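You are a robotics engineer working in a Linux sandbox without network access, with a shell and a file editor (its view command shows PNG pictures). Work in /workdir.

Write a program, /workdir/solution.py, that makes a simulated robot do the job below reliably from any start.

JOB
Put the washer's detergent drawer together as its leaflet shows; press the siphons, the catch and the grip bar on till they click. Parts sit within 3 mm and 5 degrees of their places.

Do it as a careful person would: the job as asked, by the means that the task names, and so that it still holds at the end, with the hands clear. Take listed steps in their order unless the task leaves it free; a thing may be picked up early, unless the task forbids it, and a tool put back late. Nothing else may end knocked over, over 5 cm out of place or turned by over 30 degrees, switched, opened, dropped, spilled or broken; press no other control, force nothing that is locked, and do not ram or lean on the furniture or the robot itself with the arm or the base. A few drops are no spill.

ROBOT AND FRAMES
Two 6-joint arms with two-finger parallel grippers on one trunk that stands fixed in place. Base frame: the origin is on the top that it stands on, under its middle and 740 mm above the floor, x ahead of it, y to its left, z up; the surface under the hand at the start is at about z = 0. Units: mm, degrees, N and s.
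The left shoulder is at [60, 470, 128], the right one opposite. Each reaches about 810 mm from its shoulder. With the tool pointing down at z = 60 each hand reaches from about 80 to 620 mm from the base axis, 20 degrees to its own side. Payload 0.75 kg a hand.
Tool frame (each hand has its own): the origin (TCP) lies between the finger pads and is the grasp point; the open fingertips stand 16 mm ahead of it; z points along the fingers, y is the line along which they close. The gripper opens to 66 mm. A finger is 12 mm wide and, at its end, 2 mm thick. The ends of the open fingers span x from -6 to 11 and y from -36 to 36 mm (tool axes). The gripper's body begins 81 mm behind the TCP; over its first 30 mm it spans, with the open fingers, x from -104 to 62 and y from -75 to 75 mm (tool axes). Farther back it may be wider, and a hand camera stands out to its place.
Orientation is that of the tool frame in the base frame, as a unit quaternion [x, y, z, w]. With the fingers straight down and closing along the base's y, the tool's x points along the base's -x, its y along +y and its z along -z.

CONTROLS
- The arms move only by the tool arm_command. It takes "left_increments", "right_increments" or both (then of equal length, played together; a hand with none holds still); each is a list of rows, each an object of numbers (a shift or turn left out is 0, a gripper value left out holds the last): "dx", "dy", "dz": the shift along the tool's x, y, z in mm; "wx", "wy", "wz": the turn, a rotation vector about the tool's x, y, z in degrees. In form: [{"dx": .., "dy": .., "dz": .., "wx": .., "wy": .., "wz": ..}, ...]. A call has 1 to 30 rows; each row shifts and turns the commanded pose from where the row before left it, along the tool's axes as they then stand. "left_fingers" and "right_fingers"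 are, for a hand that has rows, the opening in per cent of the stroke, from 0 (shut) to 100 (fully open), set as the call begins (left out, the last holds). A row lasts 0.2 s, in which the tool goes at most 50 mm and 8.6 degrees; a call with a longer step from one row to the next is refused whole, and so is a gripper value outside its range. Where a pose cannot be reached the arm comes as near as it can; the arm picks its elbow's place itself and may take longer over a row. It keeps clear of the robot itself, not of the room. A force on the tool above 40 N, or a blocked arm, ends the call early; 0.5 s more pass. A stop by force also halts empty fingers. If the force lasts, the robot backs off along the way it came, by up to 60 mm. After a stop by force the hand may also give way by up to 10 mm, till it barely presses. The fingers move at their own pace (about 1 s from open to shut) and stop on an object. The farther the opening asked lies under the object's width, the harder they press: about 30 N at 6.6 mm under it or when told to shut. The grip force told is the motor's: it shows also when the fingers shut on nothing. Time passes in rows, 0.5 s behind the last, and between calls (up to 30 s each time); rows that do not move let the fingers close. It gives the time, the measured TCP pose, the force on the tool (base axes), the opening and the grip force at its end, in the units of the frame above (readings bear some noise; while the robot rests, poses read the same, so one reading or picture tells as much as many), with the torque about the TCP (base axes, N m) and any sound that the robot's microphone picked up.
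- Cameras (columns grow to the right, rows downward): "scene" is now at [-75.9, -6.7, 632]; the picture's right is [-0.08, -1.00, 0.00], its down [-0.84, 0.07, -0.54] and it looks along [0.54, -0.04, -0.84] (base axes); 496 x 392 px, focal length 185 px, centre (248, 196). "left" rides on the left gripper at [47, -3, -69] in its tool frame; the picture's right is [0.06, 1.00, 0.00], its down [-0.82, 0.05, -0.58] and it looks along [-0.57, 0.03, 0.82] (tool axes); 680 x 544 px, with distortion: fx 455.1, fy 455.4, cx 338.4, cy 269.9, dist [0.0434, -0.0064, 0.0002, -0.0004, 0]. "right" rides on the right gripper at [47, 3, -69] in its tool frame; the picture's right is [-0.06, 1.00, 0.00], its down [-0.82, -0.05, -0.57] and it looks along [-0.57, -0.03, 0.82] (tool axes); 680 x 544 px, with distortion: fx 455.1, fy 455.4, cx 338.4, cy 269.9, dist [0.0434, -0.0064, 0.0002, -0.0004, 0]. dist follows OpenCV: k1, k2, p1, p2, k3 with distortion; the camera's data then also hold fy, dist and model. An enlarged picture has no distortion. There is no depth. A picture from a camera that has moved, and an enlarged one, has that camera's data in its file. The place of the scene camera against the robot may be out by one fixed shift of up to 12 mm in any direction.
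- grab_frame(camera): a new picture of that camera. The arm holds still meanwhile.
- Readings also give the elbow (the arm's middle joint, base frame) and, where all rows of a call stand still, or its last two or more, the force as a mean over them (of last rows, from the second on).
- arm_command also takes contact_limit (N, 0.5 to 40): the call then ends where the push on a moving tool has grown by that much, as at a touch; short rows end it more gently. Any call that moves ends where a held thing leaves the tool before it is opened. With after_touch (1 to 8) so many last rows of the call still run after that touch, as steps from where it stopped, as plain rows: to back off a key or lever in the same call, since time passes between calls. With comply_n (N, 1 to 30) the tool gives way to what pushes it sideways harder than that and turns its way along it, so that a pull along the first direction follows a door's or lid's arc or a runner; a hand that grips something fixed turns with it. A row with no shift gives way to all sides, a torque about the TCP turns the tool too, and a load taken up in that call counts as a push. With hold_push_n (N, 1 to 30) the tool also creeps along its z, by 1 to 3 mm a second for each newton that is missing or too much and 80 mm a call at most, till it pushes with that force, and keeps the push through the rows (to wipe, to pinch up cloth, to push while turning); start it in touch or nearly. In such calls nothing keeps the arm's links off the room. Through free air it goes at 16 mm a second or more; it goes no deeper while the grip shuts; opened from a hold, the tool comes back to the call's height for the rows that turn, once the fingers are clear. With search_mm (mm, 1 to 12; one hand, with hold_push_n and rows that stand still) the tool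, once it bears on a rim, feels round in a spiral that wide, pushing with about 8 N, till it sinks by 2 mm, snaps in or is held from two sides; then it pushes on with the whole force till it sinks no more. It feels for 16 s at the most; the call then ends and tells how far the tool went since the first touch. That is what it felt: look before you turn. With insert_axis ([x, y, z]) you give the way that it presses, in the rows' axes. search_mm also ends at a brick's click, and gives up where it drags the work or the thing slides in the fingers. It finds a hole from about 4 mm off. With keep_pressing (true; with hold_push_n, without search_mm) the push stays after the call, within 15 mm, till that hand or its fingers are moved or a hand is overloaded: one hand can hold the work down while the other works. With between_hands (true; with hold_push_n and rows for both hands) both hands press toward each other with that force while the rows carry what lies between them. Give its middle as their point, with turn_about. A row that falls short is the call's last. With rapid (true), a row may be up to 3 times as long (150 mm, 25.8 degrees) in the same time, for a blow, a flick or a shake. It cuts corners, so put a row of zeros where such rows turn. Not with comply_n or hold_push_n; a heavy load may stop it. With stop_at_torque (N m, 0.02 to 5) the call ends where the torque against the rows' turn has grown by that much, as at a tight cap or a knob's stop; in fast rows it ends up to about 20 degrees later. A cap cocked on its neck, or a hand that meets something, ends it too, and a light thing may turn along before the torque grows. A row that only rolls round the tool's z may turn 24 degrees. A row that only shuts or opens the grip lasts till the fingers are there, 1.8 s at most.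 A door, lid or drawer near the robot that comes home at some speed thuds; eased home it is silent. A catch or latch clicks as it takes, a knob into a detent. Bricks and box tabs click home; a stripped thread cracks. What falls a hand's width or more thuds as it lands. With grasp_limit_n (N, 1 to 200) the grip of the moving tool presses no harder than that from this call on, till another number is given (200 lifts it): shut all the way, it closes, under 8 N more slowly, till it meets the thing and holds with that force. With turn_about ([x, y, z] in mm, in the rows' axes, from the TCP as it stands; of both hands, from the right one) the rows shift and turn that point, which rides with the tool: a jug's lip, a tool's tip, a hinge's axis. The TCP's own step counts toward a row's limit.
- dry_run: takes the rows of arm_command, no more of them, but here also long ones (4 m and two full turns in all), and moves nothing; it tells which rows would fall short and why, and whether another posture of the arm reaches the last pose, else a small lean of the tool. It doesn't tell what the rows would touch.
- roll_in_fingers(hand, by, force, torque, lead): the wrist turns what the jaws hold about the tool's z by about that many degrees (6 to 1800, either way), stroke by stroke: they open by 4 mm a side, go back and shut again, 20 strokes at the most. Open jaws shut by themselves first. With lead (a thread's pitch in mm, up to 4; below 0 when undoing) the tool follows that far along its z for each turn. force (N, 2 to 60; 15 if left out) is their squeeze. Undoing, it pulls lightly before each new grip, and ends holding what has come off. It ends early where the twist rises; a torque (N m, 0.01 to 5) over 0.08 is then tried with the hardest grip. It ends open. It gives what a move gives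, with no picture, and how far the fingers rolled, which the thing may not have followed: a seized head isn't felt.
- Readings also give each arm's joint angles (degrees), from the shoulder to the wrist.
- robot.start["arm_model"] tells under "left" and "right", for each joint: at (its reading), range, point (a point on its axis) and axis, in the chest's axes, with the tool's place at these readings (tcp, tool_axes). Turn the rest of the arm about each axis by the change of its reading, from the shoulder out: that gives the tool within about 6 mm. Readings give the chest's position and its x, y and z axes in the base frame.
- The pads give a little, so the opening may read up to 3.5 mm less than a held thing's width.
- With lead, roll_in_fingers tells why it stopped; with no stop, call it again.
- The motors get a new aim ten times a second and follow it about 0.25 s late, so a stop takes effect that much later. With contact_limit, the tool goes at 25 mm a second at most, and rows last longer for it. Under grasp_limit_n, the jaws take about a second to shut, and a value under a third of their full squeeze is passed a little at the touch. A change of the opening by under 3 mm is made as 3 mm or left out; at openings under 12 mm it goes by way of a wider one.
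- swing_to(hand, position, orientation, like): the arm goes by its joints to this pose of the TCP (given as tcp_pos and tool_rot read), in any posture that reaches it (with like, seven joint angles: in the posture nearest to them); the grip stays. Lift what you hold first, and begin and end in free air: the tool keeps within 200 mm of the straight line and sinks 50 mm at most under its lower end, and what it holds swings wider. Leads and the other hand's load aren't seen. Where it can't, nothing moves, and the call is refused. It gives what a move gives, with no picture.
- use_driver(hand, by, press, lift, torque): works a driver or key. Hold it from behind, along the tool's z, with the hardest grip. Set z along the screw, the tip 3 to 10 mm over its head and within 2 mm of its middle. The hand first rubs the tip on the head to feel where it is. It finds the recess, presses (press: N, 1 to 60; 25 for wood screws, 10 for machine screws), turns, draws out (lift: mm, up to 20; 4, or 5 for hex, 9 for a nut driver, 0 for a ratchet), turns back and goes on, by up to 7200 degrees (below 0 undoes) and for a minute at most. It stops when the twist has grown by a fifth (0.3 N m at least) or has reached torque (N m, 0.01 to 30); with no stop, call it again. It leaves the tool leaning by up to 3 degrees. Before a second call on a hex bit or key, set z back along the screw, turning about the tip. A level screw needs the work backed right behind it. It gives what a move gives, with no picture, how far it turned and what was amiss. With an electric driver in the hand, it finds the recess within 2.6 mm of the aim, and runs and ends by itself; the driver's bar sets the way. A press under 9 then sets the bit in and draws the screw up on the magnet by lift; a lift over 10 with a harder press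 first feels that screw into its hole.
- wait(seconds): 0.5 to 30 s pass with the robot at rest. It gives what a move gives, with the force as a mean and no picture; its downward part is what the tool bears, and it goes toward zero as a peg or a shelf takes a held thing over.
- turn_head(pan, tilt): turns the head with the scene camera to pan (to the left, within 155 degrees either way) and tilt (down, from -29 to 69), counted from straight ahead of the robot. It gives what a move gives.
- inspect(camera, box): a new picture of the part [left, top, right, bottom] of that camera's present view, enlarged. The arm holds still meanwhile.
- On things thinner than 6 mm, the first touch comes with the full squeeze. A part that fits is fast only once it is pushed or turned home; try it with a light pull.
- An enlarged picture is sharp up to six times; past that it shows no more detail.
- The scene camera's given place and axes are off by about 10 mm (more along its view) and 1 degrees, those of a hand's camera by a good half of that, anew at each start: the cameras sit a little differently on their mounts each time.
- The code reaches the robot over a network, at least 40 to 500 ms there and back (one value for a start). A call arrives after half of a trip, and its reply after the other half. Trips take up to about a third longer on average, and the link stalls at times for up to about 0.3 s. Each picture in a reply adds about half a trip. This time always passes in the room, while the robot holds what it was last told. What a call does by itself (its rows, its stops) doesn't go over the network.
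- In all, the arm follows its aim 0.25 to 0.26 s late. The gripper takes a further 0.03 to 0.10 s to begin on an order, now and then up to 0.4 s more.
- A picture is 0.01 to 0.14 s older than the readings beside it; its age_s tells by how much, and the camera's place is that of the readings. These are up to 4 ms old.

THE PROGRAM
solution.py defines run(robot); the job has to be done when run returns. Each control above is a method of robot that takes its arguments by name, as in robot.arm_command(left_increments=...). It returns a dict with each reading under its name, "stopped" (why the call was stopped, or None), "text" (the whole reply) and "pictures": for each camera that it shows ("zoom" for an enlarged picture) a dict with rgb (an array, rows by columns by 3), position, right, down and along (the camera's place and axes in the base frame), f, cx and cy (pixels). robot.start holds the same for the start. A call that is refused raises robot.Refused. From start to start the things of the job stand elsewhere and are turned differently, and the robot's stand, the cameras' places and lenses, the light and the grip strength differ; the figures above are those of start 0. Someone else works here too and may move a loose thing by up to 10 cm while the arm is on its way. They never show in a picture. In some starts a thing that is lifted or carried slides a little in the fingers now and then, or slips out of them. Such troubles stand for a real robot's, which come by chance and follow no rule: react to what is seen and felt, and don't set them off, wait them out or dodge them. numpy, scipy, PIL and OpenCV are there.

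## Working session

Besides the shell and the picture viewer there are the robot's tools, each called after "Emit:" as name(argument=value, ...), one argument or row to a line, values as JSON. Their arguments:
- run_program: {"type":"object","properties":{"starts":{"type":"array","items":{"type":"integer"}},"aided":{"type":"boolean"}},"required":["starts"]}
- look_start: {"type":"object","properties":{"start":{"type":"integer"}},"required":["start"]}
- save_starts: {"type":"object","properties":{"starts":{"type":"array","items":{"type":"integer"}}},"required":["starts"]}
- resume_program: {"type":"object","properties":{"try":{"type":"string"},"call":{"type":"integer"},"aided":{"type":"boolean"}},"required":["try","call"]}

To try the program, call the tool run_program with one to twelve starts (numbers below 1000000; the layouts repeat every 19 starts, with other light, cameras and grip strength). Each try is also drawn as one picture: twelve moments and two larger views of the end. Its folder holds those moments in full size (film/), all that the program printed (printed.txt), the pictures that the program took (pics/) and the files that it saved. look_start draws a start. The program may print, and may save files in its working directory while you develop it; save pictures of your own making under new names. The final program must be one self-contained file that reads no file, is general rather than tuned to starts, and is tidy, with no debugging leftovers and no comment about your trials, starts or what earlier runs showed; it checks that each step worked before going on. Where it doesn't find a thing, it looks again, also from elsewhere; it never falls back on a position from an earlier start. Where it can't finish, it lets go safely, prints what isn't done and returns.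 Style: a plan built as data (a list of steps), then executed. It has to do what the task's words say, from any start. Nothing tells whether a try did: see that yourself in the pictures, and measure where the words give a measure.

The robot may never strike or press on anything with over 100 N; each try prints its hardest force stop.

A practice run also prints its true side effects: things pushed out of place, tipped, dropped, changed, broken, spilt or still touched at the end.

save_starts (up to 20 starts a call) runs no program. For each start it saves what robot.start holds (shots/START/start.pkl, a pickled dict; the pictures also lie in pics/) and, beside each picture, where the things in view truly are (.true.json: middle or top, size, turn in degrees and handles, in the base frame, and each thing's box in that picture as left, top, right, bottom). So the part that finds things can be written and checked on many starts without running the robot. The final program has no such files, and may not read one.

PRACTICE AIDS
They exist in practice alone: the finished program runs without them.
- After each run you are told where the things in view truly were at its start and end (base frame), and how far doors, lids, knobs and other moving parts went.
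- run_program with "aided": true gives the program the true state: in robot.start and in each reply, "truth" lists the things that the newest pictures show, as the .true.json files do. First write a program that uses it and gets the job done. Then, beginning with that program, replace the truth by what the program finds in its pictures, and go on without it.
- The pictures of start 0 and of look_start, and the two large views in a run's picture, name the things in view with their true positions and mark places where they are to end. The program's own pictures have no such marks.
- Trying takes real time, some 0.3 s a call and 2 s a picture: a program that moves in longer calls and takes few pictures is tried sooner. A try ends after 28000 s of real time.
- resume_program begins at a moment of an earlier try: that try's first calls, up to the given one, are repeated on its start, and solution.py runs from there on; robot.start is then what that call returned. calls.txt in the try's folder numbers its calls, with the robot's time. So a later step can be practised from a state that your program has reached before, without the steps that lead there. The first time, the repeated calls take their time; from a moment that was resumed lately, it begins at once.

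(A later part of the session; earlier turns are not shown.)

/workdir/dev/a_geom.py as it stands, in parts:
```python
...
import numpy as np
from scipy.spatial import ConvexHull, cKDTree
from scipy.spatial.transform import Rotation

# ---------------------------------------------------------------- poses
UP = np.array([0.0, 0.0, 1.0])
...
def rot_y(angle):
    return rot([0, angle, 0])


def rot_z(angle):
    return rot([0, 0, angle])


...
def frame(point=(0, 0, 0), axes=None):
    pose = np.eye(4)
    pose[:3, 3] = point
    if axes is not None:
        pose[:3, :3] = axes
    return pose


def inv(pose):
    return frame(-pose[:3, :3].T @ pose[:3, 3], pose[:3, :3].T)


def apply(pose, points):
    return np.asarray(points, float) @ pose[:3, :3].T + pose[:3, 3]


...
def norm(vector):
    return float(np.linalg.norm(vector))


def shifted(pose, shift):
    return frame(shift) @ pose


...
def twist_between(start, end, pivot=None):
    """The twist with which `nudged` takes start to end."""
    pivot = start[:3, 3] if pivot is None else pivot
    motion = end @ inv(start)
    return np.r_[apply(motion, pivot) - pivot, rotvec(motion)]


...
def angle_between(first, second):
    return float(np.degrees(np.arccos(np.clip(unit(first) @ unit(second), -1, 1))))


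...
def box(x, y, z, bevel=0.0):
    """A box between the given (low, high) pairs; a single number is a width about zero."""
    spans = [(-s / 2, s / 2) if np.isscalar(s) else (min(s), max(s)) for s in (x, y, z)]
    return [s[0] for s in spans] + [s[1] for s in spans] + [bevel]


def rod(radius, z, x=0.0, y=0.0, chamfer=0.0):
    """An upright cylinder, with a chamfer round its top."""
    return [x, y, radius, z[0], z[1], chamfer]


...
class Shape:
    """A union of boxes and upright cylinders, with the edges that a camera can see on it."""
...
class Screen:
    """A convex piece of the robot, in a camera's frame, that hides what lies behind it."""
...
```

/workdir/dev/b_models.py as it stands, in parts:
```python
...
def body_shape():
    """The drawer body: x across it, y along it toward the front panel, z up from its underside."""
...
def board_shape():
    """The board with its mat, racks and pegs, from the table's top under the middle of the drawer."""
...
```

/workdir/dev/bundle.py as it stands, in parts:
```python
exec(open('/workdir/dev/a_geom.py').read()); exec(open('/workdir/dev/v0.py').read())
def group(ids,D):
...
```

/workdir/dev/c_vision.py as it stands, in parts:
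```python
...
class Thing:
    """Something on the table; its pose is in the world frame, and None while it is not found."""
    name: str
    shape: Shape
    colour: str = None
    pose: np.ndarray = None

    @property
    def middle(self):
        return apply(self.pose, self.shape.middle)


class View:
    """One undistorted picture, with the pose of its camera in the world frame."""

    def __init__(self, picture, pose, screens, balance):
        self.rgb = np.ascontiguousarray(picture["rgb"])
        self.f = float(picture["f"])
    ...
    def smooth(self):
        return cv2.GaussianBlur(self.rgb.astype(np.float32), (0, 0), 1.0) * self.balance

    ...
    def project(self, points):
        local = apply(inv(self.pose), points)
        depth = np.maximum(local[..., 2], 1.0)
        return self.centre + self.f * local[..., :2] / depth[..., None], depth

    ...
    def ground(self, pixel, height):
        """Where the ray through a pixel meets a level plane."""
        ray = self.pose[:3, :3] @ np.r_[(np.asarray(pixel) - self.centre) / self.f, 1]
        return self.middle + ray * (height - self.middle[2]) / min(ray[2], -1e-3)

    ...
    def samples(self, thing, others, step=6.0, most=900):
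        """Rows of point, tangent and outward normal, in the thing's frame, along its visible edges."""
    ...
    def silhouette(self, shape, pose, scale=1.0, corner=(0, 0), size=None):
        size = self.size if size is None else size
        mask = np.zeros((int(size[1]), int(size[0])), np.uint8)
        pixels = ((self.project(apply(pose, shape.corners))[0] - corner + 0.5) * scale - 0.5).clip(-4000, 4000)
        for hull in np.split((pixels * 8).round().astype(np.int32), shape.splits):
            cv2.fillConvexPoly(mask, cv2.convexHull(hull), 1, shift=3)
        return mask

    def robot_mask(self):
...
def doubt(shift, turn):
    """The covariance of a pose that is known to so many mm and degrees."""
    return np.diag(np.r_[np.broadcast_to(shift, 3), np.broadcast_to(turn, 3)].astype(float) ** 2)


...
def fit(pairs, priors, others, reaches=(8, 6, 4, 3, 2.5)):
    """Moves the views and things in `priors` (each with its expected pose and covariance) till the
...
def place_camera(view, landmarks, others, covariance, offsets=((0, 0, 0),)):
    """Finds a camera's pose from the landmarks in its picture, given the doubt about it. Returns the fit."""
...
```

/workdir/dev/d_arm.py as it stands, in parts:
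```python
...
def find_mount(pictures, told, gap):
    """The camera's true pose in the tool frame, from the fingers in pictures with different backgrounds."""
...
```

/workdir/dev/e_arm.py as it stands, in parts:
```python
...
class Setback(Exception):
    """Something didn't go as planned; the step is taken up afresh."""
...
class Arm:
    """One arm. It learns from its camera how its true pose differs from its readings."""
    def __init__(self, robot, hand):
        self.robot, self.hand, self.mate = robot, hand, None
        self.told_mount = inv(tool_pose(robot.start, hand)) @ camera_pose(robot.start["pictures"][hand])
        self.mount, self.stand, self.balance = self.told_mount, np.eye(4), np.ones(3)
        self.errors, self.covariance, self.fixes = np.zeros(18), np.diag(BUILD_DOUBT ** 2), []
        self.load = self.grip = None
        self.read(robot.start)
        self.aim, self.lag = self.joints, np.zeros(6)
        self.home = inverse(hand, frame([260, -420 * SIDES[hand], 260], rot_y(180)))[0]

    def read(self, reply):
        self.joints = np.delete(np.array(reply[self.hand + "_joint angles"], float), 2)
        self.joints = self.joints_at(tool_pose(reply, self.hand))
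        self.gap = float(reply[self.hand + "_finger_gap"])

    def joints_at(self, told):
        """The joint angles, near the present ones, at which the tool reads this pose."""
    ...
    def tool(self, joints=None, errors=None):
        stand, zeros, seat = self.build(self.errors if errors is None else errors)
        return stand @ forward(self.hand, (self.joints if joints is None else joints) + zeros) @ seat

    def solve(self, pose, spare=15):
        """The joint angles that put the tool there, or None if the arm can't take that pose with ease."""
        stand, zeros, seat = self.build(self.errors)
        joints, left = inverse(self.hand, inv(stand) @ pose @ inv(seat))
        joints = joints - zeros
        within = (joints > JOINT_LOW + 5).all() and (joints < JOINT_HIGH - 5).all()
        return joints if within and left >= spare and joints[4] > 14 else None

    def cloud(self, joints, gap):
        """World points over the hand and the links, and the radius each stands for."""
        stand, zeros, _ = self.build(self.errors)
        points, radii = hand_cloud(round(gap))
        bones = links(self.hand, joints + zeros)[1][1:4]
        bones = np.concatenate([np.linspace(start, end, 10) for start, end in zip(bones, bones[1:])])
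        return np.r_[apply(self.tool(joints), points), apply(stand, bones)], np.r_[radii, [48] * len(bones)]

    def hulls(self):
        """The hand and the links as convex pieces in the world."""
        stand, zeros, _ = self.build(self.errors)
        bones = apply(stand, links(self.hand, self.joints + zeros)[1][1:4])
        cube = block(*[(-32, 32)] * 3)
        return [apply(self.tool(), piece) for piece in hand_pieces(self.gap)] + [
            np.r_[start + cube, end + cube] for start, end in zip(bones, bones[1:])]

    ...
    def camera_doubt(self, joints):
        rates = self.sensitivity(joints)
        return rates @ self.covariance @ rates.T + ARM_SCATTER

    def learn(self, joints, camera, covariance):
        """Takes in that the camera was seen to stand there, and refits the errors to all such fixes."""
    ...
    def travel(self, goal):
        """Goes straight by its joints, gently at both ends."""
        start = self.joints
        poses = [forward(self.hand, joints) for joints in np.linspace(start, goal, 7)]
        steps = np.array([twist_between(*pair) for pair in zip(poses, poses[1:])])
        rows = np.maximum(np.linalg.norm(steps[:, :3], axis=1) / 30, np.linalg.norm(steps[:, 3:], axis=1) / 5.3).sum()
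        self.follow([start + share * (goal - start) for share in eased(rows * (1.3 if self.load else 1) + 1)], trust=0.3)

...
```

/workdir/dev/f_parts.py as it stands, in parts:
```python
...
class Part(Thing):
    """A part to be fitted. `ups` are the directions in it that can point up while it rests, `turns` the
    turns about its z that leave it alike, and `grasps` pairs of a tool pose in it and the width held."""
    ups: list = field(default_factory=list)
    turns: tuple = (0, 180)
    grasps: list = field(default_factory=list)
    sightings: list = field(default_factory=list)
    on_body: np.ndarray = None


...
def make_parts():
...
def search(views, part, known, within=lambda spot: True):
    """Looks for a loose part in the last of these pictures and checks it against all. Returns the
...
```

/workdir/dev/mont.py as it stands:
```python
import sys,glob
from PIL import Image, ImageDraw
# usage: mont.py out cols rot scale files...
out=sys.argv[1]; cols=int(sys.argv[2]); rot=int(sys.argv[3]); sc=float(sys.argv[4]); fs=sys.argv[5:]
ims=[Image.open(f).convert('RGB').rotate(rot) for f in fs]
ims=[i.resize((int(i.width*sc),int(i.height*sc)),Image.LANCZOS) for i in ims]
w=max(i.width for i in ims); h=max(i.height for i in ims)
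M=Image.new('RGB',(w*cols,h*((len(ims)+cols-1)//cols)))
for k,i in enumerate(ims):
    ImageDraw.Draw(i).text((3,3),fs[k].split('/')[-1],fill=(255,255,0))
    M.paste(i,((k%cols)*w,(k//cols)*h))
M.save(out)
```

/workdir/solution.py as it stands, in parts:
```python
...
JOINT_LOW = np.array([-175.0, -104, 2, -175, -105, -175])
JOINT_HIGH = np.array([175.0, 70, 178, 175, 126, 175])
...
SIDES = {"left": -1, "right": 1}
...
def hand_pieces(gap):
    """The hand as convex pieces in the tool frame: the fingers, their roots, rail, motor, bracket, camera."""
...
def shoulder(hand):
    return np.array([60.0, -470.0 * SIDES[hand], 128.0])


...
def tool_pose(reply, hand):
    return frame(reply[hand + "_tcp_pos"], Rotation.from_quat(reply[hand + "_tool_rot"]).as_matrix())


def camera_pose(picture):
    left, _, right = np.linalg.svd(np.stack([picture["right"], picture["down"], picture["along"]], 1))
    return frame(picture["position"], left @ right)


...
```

```bash
cd /workdir; cat > dev/g_bench.py <<'E'


# ---------------------------------------------------------------- the bench: what is where, and free ways

# Survey views of the left hand (the right one's are mirrored): target, distance, azimuth, elevation.
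BODY_VIEWS = (((-20, 20, 40), 380, -45, 55), ((-20, 20, 40), 330, 0, 60), ((-20, 20, 40), 330, -90, 50),
              ((-20, 60, 40), 300, 30, 70))
AREA_VIEWS = (((50, 330, 10), 400, 55, 60), ((50, 330, 10), 440, 0, 65), ((50, 330, 10), 420, -60, 62),
              ((-170, 100, 10), 400, -70, 70))
SPARE_VIEWS = (((-150, 320, 10), 380, -30, 70), ((150, 400, 10), 380, 10, 60), ((-200, 0, 10), 380, -100, 70),
               ((0, 480, 10), 380, 30, 70), ((110, 100, 10), 330, -20, 60), ((0, 0, 30), 300, -60, 72))
FAR = 40.0


def gaze(target, distance, azimuth, elevation):
    """The pose of a hand's camera that looks at a target with the hand above it."""
    along, right = rot_z(azimuth) @ rot_y(elevation) @ X, rot_z(azimuth) @ Y
    return frame(target - distance * along, np.stack([right, np.cross(along, right), along], 1))


def clearance(points, radii, things):
    """How far these spheres stay from the things, up to FAR."""
    room = FAR
    for thing in things:
        local = apply(inv(thing.pose), points)
        near = np.maximum(thing.shape.low - local, local - thing.shape.high).max(1) - radii < room
        if near.any():
            room = min(room, (thing.shape.distance(local[near]) - radii[near]).min())
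    return room


def insight(view, thing, others):
    """What a picture tells about a thing's pose, as the inverse of a covariance."""
    found = view.samples(thing, others, 12, 300)
    if len(found) < 4:
        return np.zeros((6, 6))
    _, normals, shown = view.normals(thing.pose, found)
    points = apply(thing.pose, found[:, 0])
    gradient = view.gradient(points, normals)[0] * shown[:, None]
    rows = np.c_[gradient, np.radians(np.cross(points - thing.middle, gradient))]
    return rows.T @ rows


class Bench:
    """The two arms and the things round them. The world frame is the board's."""

    def __init__(self, robot):
        self.robot = robot
        self.arms = left, right = [Arm(robot, hand) for hand in SIDES]
        left.mate, right.mate = right, left
        self.parts = make_parts()
        self.board = Thing("board", board_shape(), pose=np.eye(4))
        self.body = Part("drawer body", body_shape(), "white", frame([0, 0, MAT_TOP]), ups=[UP], turns=(0,))
        self.leaflet = Thing("leaflet", Shape([box((-3, 40), (-235, 260), (0, 315))]), "any",
                             frame([162, 0, 0], rot_y(30)))
        self.table = Thing("table", Shape([box(3000, 3000, (-100, 0))]), pose=np.eye(4))
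        self.pole = Thing("camera pole", Shape(rods=[rod(45, (0, 700))]))
        self.chance = np.random.default_rng(0)

    @property
    def things(self):
        return [thing for thing in (self.board, self.body, self.leaflet, *self.parts.values()) if thing.pose is not None]

    def nearest_arm(self, point):
        return min(self.arms, key=lambda arm: norm(apply(arm.stand, shoulder(arm.hand)) - point))

    # ---- free ways

    def spheres(self, arm, joints):
        points, radii = arm.cloud(joints, arm.gap)
        if arm.load:
            skin = apply(arm.tool(joints) @ arm.grip, arm.load.shape.skin(10))
            return np.r_[skin, points], np.r_[[2] * len(skin), radii]
        return points, radii

    def room(self, arm, joints):
        """How far the arm and its load would stay from all things."""
        others = [thing for thing in self.things if thing is not arm.load] + [self.table, self.pole]
        return clearance(*self.spheres(arm, joints), others)

    def apart(self, arm, joints, mate_joints=None):
        """How far the arm and its load would stay from the other arm."""
        clouds = self.spheres(arm, joints), self.spheres(arm.mate, arm.mate.joints if mate_joints is None else mate_joints)
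        (own, own_radii), (other, other_radii) = ([np.r_[part[:-20:8], part[-20:]] for part in cloud] for cloud in clouds)
        return (cdist(own, other) - own_radii[:, None] - other_radii).min() - 20

    def route(self, arm, goal):
        """Waypoints to these joint angles that keep clear of things and of the other arm, or None."""
        def margin(joints):
            return min(self.room(arm, joints), self.apart(arm, joints))

        def clear(start, end):
            poses = arm.tool(start), arm.tool(end)
            length = norm(poses[0][:3, 3] - poses[1][:3, 3]) + 2.5 * norm(end - start)
            for share in sorted(np.linspace(0, 1, 2 + int(length / 25)), key=lambda share: abs(share - 0.5)):
                joints = start + share * (end - start)
                need = min(28, *(room - 1 + 0.6 * norm(joints - place) for place, room in ends))
                if margin(joints) < need:
                    return False
            return True

        start, lift = arm.joints, np.array([0, -1, 0, 0, 0, 0])
        ends = [(place, margin(place)) for place in (start, goal)]
        if ends[1][1] < 2:
            return None
        ways = [[]] + [way for height in (8, 16, 28) for way in (
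            [goal + height * lift], [start + height * lift], [start + height * lift, goal + height * lift])]
        ways += [[start + 12 * lift, arm.home, goal + 12 * lift]]
        ways += [[start + 8 * lift, (start + goal) / 2 + 15 * lift + self.chance.normal(0, 18, 6), goal + 8 * lift]
                 for _ in range(25)]
        for way in ways:
            way = [np.clip(joints, np.where(np.arange(6) == 4, 15, JOINT_LOW + 5), JOINT_HIGH - 5) for joints in way]
            if all(clear(*leg) for leg in zip([start] + way, way + [goal])):
                return way + [goal]
        return None

    def move(self, arm, goal):
        way = self.route(arm, goal)
        if way is None and not arm.mate.load and norm(arm.mate.joints - arm.mate.home) > 10:
            self.move(arm.mate, arm.mate.home)
            way = self.route(arm, goal)
        if way is None:
            raise Setback(f"no free way for the {arm.hand} arm")
        for joints in way:
            arm.travel(joints)

    # ---- looking

    def view(self, arm, joints, picture=None):
        """The view of that arm's camera; without a picture it only tells what would be in sight."""
        camera = arm.tool(joints) @ arm.mount
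        screens = [Screen(apply(inv(arm.mount), piece), 3) for piece in hand_pieces(arm.gap)[:4]]
        screens += [Screen(apply(inv(camera), piece), 2.5) for piece in arm.mate.hulls()]
        return View(picture or arm.lens, camera, screens, arm.balance)

    def photograph(self, arm, points=None):
        """A picture of all that the camera sees, or enlarged on these points, and the joints it was taken at."""
        size = np.array(arm.lens["rgb"].shape[1::-1])
        low, high = np.zeros(2), size
        if points is not None:
            pixels = View(arm.lens, arm.tool() @ arm.mount, [], arm.balance).project(points)[0]
            half = size / 2 * np.clip((np.ptp(pixels, axis=0) / size).max() + 0.08, 0.3, 1)
            middle = np.clip((pixels.min(0) + pixels.max(0)) / 2, half, size - half)
            low, high = middle - half, middle + half
        picture = self.robot.inspect(camera=arm.hand, box=[int(side) for side in (*low, *high)])["pictures"]["zoom"]
        return picture, arm.joints_at(camera_pose(picture) @ inv(arm.told_mount))

    def fix(self, arm, picture, joints):
        """Places a picture by the board and the drawer body in it, and lets the arm learn from that."""
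        view, landmarks = self.view(arm, joints, picture), [self.board, self.body]
        expected, covariance = view.pose, 2 * arm.camera_doubt(joints)
        best, tries = (0.0, expected), [0] if len(arm.fixes) > 2 else [0, -14, 14, -28, 28]
        for distance in tries:
            view.pose = shifted(expected, expected[:3, 2] * distance)
            score = place_camera(view, landmarks, self.things, covariance).score(view)
            best = max(best, (score, view.pose), key=lambda entry: entry[0])
            if score > 0.82:
                break
        score, view.pose = best
        if score > (0.55 if len(arm.fixes) > 2 else 0.72):
            result = fit([(view, thing) for thing in landmarks], {view: (view.pose, doubt(20, 5))}, self.things, (4, 3))
            arm.learn(joints, view.pose, result.covariance[view])
        view.pose = best[1] if score > 0.55 else expected
        note("fix", view, landmarks, score=score, off=twist_between(expected, best[1]))
        return view

    def look(self, arm):
        return self.fix(arm, *self.photograph(arm))

    def take_post(self, arm, target, distance, azimuth, elevation):
        """Takes the camera to one of the survey's views; tells whether it could."""
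        side = -SIDES[arm.hand]
        for closer in (0, 30, 60):
            camera = gaze(np.multiply(target, [1, side, 1]), distance - closer, side * azimuth, elevation)
            joints = arm.solve(camera @ inv(arm.mount))
            if joints is not None and self.room(arm, joints) >= 30:
                self.move(arm, joints)
                return True
        return False

    def viewpoint(self, arm, part, earlier, distances, elevations, mate_ends=()):
        """The joint angles from which the arm's camera adds most to the earlier views of a part."""
        things, best = self.things, (np.inf, None)
        known = np.linalg.inv(doubt(1, 1)) + sum(insight(view, part, things) for view in earlier)
        weights = np.r_[1, 1, 1, [np.radians(part.shape.radius) ** 2] * 3]
        for distance, azimuth, elevation in itertools.product(distances, range(0, 360, 20), elevations):
            joints = arm.solve(gaze(part.middle, distance, azimuth, elevation) @ inv(arm.mount))
            if joints is None or self.room(arm, joints) < 25:
                continue
            if any(self.apart(arm, joints, place) < 15 for place in mate_ends):
                continue
            view = self.view(arm, joints)
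            view.screens = view.screens if mate_ends else view.screens[:4]
            cost = np.diag(np.linalg.inv(known + insight(view, part, things))) @ weights
            cost *= 1 + norm(joints - arm.joints) / 600
            best = min(best, (cost, joints), key=lambda entry: entry[0])
        return best[1]

    # ---- finding things

    def get_bearings(self):
        """Takes the arms aside and finds roughly where the board is with the scene camera."""
        for arm in self.arms:
            arm.travel(np.where(np.arange(6) == 0, arm.joints, arm.home))
            arm.travel(arm.home)
        picture = self.robot.grab_frame(camera="scene")["pictures"]["scene"]
        view, told, landmarks, found = View(picture, None, [], np.ones(3)), camera_pose(picture), [self.board, self.body], []
        for place in itertools.product((300, 370, 440), (-80, 0, 80)):
            view.pose = shifted(told, -np.r_[place, 0])
            score = place_camera(view, landmarks, landmarks, doubt(35, 1.5)).score(view)
            found.append((score, view.project(self.body.middle)[0]))
        view.pose = told
        stand = frame(self.body.middle - view.ground(max(found, key=lambda entry: entry[0])[1], self.body.middle[2]))
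        for holder in (*self.arms, ):
            holder.stand = stand
        self.pole.pose = stand

    def calibrate(self, arm):
        """Measures the camera's mount, its colour cast and the arm's errors on views of the drawer body."""
        shots = [self.photograph(arm) for post in BODY_VIEWS if self.take_post(arm, *post)]
        mount, score = find_mount([picture for picture, _ in shots], arm.told_mount, arm.gap)
        arm.mount = mount if score > 0.6 else arm.told_mount
        for shot in shots:
            view = self.fix(arm, *shot)
        if len(arm.fixes) < 3:
            raise Setback(f"the {arm.hand} camera doesn't find the drawer body")
        shown = view.silhouette(self.body.shape, self.body.pose) & (1 - view.robot_mask())
        arm.balance = 175 / np.percentile(view.smooth[shown > 0] / view.balance, 70, axis=0)

    def scan(self, view, parts):
        """Looks for loose parts in a picture, and keeps for each the best find so far."""
        for part in parts:
            score, pose = search([view], part, self.things)
            if score > max(part.score, 0.58):
                part.pose, part.score, part.sightings = pose, score, [view]
        note("scan", view, [p for p in parts if p.pose is not None])
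        view.forget()

    def survey(self):
        self.get_bearings()
        for name, (x, y) in RACKS.items():
            self.parts[name].pose = frame([x, y, BOARD_TOP], rot_z(90 if y else 0))
        loose = [part for part in self.parts.values() if part.name not in RACKS]
        for arm in self.arms:
            self.calibrate(arm)
            for post in AREA_VIEWS:
                if self.take_post(arm, *post):
                    self.scan(self.look(arm), loose)
            self.move(arm, arm.home)
E
python3 - <<'E'
s=open('/workdir/dev/a_geom.py').read()
s=s.replace("from scipy.spatial import ConvexHull, cKDTree\n","from scipy.spatial import ConvexHull\nfrom scipy.spatial.distance import cdist\n")
open('/workdir/dev/a_geom.py','w').write(s)
s=open('/workdir/dev/c_vision.py').read()
s=s.replace('''    @property
    def middle(self):
        return self.pose[:3, 3]
''','''    @property
    def middle(self):
        return self.pose[:3, 3]

    def forget(self):
        """Frees the memory of all that was worked out from the picture."""
        self.cache = {}
        for name in ("smooth", "contrast", "off_table"):
            self.__dict__.pop(name, None)
''')
open('/workdir/dev/c_vision.py','w').write(s)
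s=open('/workdir/dev/e_arm.py').read()
s=s.replace('''        self.told_mount = inv(tool_pose(robot.start, hand)) @ camera_pose(robot.start["pictures"][hand])
''','''        self.lens = robot.start["pictures"][hand]
        self.told_mount = inv(tool_pose(robot.start, hand)) @ camera_pose(self.lens)
''')
open('/workdir/dev/e_arm.py','w').write(s)
s=open('/workdir/dev/f_parts.py').read()
s=s.replace('''    sightings: list = field(default_factory=list)
''','''    sightings: list = field(default_factory=list)
    score: float = 0.0
''')
open('/workdir/dev/f_parts.py','w').write(s)
E
cat > dev/devtail.txt <<'E'


# ======== DEV ========
import pickle, time, sys, os, io, traceback
np.set_printoptions(precision=2, suppress=True, linewidth=200)
cv2.setNumThreads(1)
DEV = {'calls': 0, 'log': [], 'n': 0, 'f': None, 't': 0.0}
def say(*a):
    if DEV['f'] is None: DEV['f'] = open('dev.txt', 'w')
    print('[%d %.0fs]' % (DEV['calls'], DEV['t']), *a, file=DEV['f'], flush=True)
def fmt(v):
    if isinstance(v, (float, np.floating)): return '%.2f' % v
    if isinstance(v, np.ndarray): return '[' + ' '.join('%.1f' % x if abs(x) > 5 else '%.2f' % x for x in v.ravel()) + ']'
    if isinstance(v, (list, tuple)): return '(' + ' '.join(fmt(x) for x in v) + ')'
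    return str(v)
def note(tag, view=None, things=(), **k):
    if view is not None:
        DEV['n'] += 1; tag = 'v%03d_%s' % (DEV['n'], tag)
        im = view.rgb.copy()
        for t in things:
            s = view.samples(t, DEV['bench'].things, 4, 2500)
            for u in view.project(apply(t.pose, s[:, 0]))[0]:
                cv2.circle(im, tuple((u * 16).round().astype(int)), 9, (255, 0, 0) if t.colour not in ('orange', 'brown') else (0, 255, 255), -1, cv2.LINE_AA, 4)
        cv2.imwrite(tag + '.jpg', im[::-1, ::-1, ::-1], [cv2.IMWRITE_JPEG_QUALITY, 88])
    say(tag, ' '.join('%s=%s' % (a, fmt(b)) for a, b in k.items()))
class Spy:
    def __init__(s, robot): s.r = robot; s.start = robot.start; s.Refused = robot.Refused
    def __getattr__(s, name):
        f = getattr(s.r, name)
        def g(**k):
            r = f(**k); DEV['calls'] += 1; DEV['t'] = r.get('time_s', DEV['t'])
            b = DEV.get('bench')
            DEV['log'].append((DEV['calls'], name, k, {a: v for a, v in r.items() if a != 'pictures'}, b and [(a.aim, a.lag) for a in b.arms]))
            if r.get('stopped'): say('STOPPED', r['stopped'])
            for l in r.get('text', '').split('\n'):
                if any(w in l.lower() for w in ('sound', 'click', 'thud', 'heard')): say('SOUND', l)
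            return r
        return g
class Pick(pickle.Pickler):
    def persistent_id(s, o):
        if isinstance(o, Spy): return 'robot'
        if isinstance(o, type) and globals().get(o.__name__) is o and o.__name__ in OWN: return 'class ' + o.__name__
    def reducer_override(s, o):
        if isinstance(o, View): o.forget()
        if type(o).__name__ in OWN and not isinstance(o, type): return blank, (type(o).__name__,), o.__dict__
        return NotImplemented
OWN = [n for n, v in list(globals().items()) if isinstance(v, type) and v.__module__ == __name__ and n not in ('Spy', 'Pick')]
def blank(name): return object.__new__(globals()[name])
Pick.persistent_id = lambda s, o: 'robot' if isinstance(o, Spy) else 'blank' if o is blank else None
class Unpick(pickle.Unpickler):
    def persistent_load(s, p): return blank if p == 'blank' else DEV['robot']
def checkpoint(bench, tag):
    say('CHECKPOINT', tag, 'call', DEV['calls'], 'cpu %.0f' % time.process_time())
    with open('ck_%s.pkl' % tag, 'wb') as f: Pick(f).dump((bench, DEV['calls'], DEV['n']))
    pickle.dump(DEV['log'], open('log.pkl', 'wb'))
def restore(path):
    bench, DEV['calls'], DEV['n'] = Unpick(open(path, 'rb')).load()
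    fresh = make_parts()
    for n, p in bench.parts.items():
        for a in ('grasps', 'ups', 'turns', 'shape'): setattr(p, a, getattr(fresh[n], a))
    DEV['bench'] = bench
    return bench
_init = Bench.__init__
def _spy_init(s, robot): _init(s, robot); DEV['bench'] = s
Bench.__init__ = _spy_init
def run(robot):
    DEV['robot'] = robot = Spy(robot)
    try: dev_run(robot)
    except Exception: say(traceback.format_exc()); print(traceback.format_exc()[-700:])
    pickle.dump(DEV['log'], open('log.pkl', 'wb'))
E
cat > dev/mk.sh <<'E'
#!/bin/bash
# usage: mk.sh experiment_file
cd /workdir; { echo "import os; os.environ['OPENBLAS_NUM_THREADS']='1'"; cat dev/[a-z]_*.py | sed 's/^def run(robot)/def real_run(robot)/'; cat dev/devtail.txt; cat $1; } > solution.py; python3 -c "import ast;ast.parse(open('/workdir/solution.py').read())"
E
chmod +x dev/mk.sh
cat > /tmp/x1.txt <<'E'
def dev_run(robot):
    b = Bench(robot); b.survey()
    for a in b.arms: say(a.hand, 'stand', a.stand[:3,3], 'err', a.errors, 'mount', twist_between(a.told_mount, a.mount), 'bal', a.balance, 'lag', a.lag)
    for p in b.parts.values(): say(p.name, None if p.pose is None else (p.middle.round(), round(angle_between(p.pose[:3,2], UP))), round(p.score, 2))
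    checkpoint(b, 'survey')
E
dev/mk.sh /tmp/x1.txt; df -h /workdir | tail -1; du -sh runs
```

```text
/dev/vda        252G  1.9G   80G   3% /
295M	runs
```

Emit:
run_program(
  starts=[0,1],
)

```text
start 0: the program ran to its end; ended at 121 s after 39 calls; force stops 0; side effects: none; picture: runs/016_start0/film.png
truly, at the start (base frame, mm): long divider middle [251.0, 0.0, 33.0], turned -90.0 degrees; short divider middle [259.0, 310.0, 40.0], turned -90.0 degrees; liquid flap middle [319.0, 310.0, 40.0], turned -90.0 degrees; softener cup middle [343.0, -392.0, 39.0], turned -58.0 degrees; bleach cup middle [400.0, -258.0, 39.0], turned -94.0 degrees; front panel middle [449.0, 239.0, 46.0], turned -90.0 degrees; softener siphon middle [427.0, -345.0, 22.0], turned -104.0 degrees; bleach siphon middle [529.0, -379.0, 22.0], turned 24.0 degrees; release catch middle [233.0, -298.0, 18.0], turned 58.0 degrees; grip bar middle [419.0, 287.0, 17.0], turned -104.0 degrees; drawer body middle [389.0, 3.0, 37.0], turned -90.0 degrees; detergent drawer board middle [379.0, 10.0, 12.0], turned -90.0 degrees; detergent drawer leaflet middle [649.0, 10.0, 133.0], turned -90.0 degrees
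truly, at the end (base frame, mm): long divider middle [251.0, 0.0, 33.0], turned -90.0 degrees; short divider middle [259.0, 310.0, 40.0], turned -90.0 degrees; liquid flap middle [319.0, 310.0, 40.0], turned -90.0 degrees; softener cup middle [343.0, -392.0, 39.0], turned -58.0 degrees; bleach cup middle [400.0, -258.0, 39.0], turned -94.0 degrees; front panel middle [449.0, 239.0, 46.0], turned -90.0 degrees; softener siphon middle [427.0, -345.0, 22.0], turned -104.0 degrees; bleach siphon middle [529.0, -379.0, 22.0], turned 24.0 degrees; release catch middle [233.0, -298.0, 18.0], turned 58.0 degrees; grip bar middle [419.0, 287.0, 17.0], turned -104.0 degrees; new impeller middle [239.0, -770.0, 13.0], turned -90.0 degrees

start 1: the program ran to its end; ended at 83 s after 30 calls; force stops 0; side effects: none; picture: runs/016_start1/film.png
truly, at the start (base frame, mm): long divider middle [251.0, 0.0, 33.0], turned -90.0 degrees; short divider middle [259.0, 310.0, 40.0], turned -90.0 degrees; liquid flap middle [319.0, 310.0, 40.0], turned -90.0 degrees; softener cup middle [555.0, -363.0, 38.0], turned -173.0 degrees; bleach cup middle [384.0, -230.0, 39.0], turned -90.0 degrees; front panel middle [411.0, 398.0, 46.0], turned 93.0 degrees; softener siphon middle [437.0, -467.0, 13.0], turned 87.0 degrees; bleach siphon middle [461.0, -405.0, 16.0], turned -38.0 degrees; release catch middle [323.0, -272.0, 18.0], turned 178.0 degrees; grip bar middle [555.0, 291.0, 15.0], turned -104.0 degrees; drawer body middle [389.0, 4.0, 37.0], turned -90.0 degrees; detergent drawer board middle [379.0, 10.0, 12.0], turned -90.0 degrees; detergent drawer leaflet middle [649.0, 10.0, 133.0], turned -90.0 degrees
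truly, at the end (base frame, mm): long divider middle [251.0, 0.0, 33.0], turned -90.0 degrees; short divider middle [259.0, 310.0, 40.0], turned -90.0 degrees; liquid flap middle [319.0, 310.0, 40.0], turned -90.0 degrees; softener cup middle [555.0, -363.0, 38.0], turned -173.0 degrees; bleach cup middle [384.0, -230.0, 39.0], turned -90.0 degrees; front panel middle [411.0, 398.0, 46.0], turned 93.0 degrees; bleach siphon middle [461.0, -405.0, 16.0], turned -38.0 degrees; release catch middle [323.0, -272.0, 18.0], turned 178.0 degrees; grip bar middle [555.0, 291.0, 15.0], turned -104.0 degrees; drawer body middle [389.0, 4.0, 37.0], turned -90.0 degrees; detergent drawer board middle [379.0, 10.0, 12.0], turned -90.0 degrees; detergent drawer leaflet middle [649.0, 10.0, 133.0], turned -90.0 degrees
Traceback (most recent call last):
  File "solution.py", line 1444, in run
    try: dev_run(robot)
         ~~~~~~~^^^^^^^
  File "solution.py", line 1448, in dev_run
    b = Bench(robot); b.survey()
                      ~~~~~~~~^^
  File "solution.py", line 1372, in survey
    self.calibrate(arm)
    ~~~~~~~~~~~~~~^^^^^
  File "solution.py", line 1353, in calibrate
    raise Setback(f"the {arm.hand} camera doesn't find the drawer body")
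<run_path>.Setback: the right camera doesn't find the drawer body
```

```bash
cd /workdir; cat runs/016_start0/dev.txt; grep -v '^ ' runs/016_start1/dev.txt | head -20; cat runs/016_start0/calls.txt | tr '\n' ';'; python3 dev/mont.py /tmp/m.png 4 0 0.55 runs/016_start1/v*.jpg
```

```text
[13 33s] v001_fix score=0.81 off=[-5.2 10.4 -1.79 -0.53 -1.10 -1.94]
[13 33s] v002_fix score=0.85 off=[0.73 0.40 -0.30 -0.54 0.17 0.06]
[13 33s] v003_fix score=0.81 off=[1.23 0.95 0.32 0.05 -0.10 0.03]
[13 33s] v004_fix score=0.85 off=[0.92 -0.33 -0.51 0.02 0.03 0.09]
[15 39s] v005_fix score=0.86 off=[-0.11 0.67 0.10 -0.15 -0.08 -0.03]
[15 39s] v006_scan 
[17 46s] v007_fix score=0.90 off=[-0.54 -0.13 -0.21 -0.03 -0.09 -0.00]
[17 46s] v008_scan 
[19 52s] v009_fix score=0.68 off=[-1.39 -4.16 0.12 0.17 -0.24 0.09]
[19 52s] v010_scan 
[21 58s] v011_fix score=0.83 off=[1.07 -0.26 1.49 -0.03 0.28 -0.05]
[21 58s] v012_scan 
[30 84s] v013_fix score=0.84 off=[4.89 8.9 0.69 -3.79 -0.55 4.41]
[30 84s] v014_fix score=0.85 off=[4.66 -0.78 0.70 0.65 -0.03 -0.00]
[30 84s] v015_fix score=0.81 off=[0.92 -0.15 -0.37 -0.01 0.19 0.04]
[30 84s] v016_fix score=0.84 off=[0.58 0.66 0.58 0.02 0.09 -0.01]
[32 89s] v017_fix score=0.87 off=[-0.58 0.16 -0.04 -0.02 0.06 0.10]
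[32 89s] v018_scan 
[34 98s] v019_fix score=0.84 off=[-0.57 0.35 -0.30 -0.08 -0.03 0.09]
[34 98s] v020_scan 
[36 106s] v021_fix score=0.76 off=[-1.82 -0.31 -0.55 0.02 -0.17 -0.01]
[36 106s] v022_scan 
[38 114s] v023_fix score=0.84 off=[1.33 0.16 1.11 -0.06 0.29 -0.01]
[38 114s] v024_scan 
[39 120s] left stand [-386.08  -13.38    0.  ] err [ 0.35 -0.45  0.13 -0.72 -1.33 -1.68 -5.87 12.29 -3.6   0.22  0.04  0.08  0.12 -0.52 -0.09  0.15  0.42  0.08] mount [ 1.08  3.14  0.86  0.23 -0.81 -0.47] bal [0.99 1.03 1.07] lag [ 0.58  0.23 -0.19 -0.42  0.09  0.53]
[39 120s] right stand [-386.08  -13.38    0.  ] err [ 0.25  0.14  0.22 -2.38  2.03 -4.15  1.07 13.56 -0.25 -0.18 -0.08  0.44  0.5   0.31  0.05 -0.09  0.46 -0.17] mount [ 4.32  0.09 -1.84 -0.27 -0.31  0.33] bal [1.15 1.18 1.22] lag [ 0.31 -0.07 -0.08 -0.17 -0.01  0.25]
[39 120s] long divider (array([-138.,    0.,   33.]), 0) 0.0
[39 120s] liquid flap (array([-70., 310.,  40.]), 0) 0.0
[39 120s] short divider (array([-130.,  310.,   40.]), 0) 0.0
[39 120s] softener cup (array([ -46., -392.,   39.]), 0) 0.84
[39 120s] softener siphon (array([  39., -346.,   20.]), 81) 0.76
[39 120s] bleach cup (array([  11., -258.,   38.]), 0) 0.82
[39 120s] bleach siphon (array([ 141., -378.,   20.]), 80) 0.79
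[39 120s] release catch (array([-157., -299.,   17.]), 90) 0.83
[39 120s] front panel (array([ 57., 239.,  51.]), 1) 0.9
[39 120s] grip bar (array([ 30., 283.,  16.]), 3) 0.75
[39 120s] CHECKPOINT survey call 39 cpu 29
[13 33s] v001_fix score=0.81 off=[11.7 7.3 -2.59 -0.17 -3.09 -2.22]
[13 33s] v002_fix score=0.83 off=[-0.21 -0.00 -1.05 -0.65 0.02 0.10]
[13 33s] v003_fix score=0.84 off=[0.12 0.11 0.97 0.26 -0.22 -0.02]
[13 33s] v004_fix score=0.85 off=[0.39 -0.51 0.53 0.06 0.14 -0.06]
[15 39s] v005_fix score=0.84 off=[-0.59 0.26 0.29 0.02 -0.00 -0.02]
[15 39s] v006_scan 
[17 45s] v007_fix score=0.86 off=[-0.24 -0.33 0.33 0.12 -0.06 0.00]
[17 45s] v008_scan 
[19 51s] v009_fix score=0.72 off=[0.06 1.43 -0.20 0.02 0.07 0.02]
[19 51s] v010_scan 
[21 57s] v011_fix score=0.84 off=[1.61 -0.22 1.18 0.01 0.33 0.06]
[21 57s] v012_scan 
[30 83s] v013_fix score=0.65 off=[11.6 8.6 2.84 2.69 5.6 -1.40]
[30 83s] v014_fix score=0.72 off=[17.7 5.3 6.3 2.88 5.8 -1.24]
[30 83s] v015_fix score=0.65 off=[-0.10 -0.71 1.46 0.01 -0.16 0.03]
[30 83s] v016_fix score=0.83 off=[0.83 0.29 1.29 0.24 0.10 -0.02]
[30 83s] Traceback (most recent call last):
<run_path>.Setback: the right camera doesn't find the drawer body

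1 3.6 s arm_command;2 6.6 s arm_command;3 9.4 s arm_command;4 12.2 s arm_command;5 12.6 s grab_frame;6 16.8 s arm_command;7 17.1 s inspect;8 20.6 s arm_command;9 20.9 s inspect;10 26.2 s arm_command;11 26.5 s inspect;12 32.8 s arm_command;13 33.0 s inspect;14 38.6 s arm_command;15 38.9 s inspect;16 45.8 s arm_command;17 46.1 s inspect;18 51.8 s arm_command;19 52.1 s inspect;20 57.6 s arm_command;21 57.9 s inspect;22 64.9 s arm_command;23 68.6 s arm_command;24 68.9 s inspect;25 72.3 s arm_command;26 72.6 s inspect;27 77.9 s arm_command;28 78.2 s inspect;29 84.5 s arm_command;30 84.8 s inspect;31 89.1 s arm_command;32 89.4 s inspect;33 97.8 s arm_command;34 98.1 s inspect;35 106.3 s arm_command;36 106.6 s inspect;37 113.7 s arm_command;38 114.0 s inspect;39 120.5 s arm_command;
```

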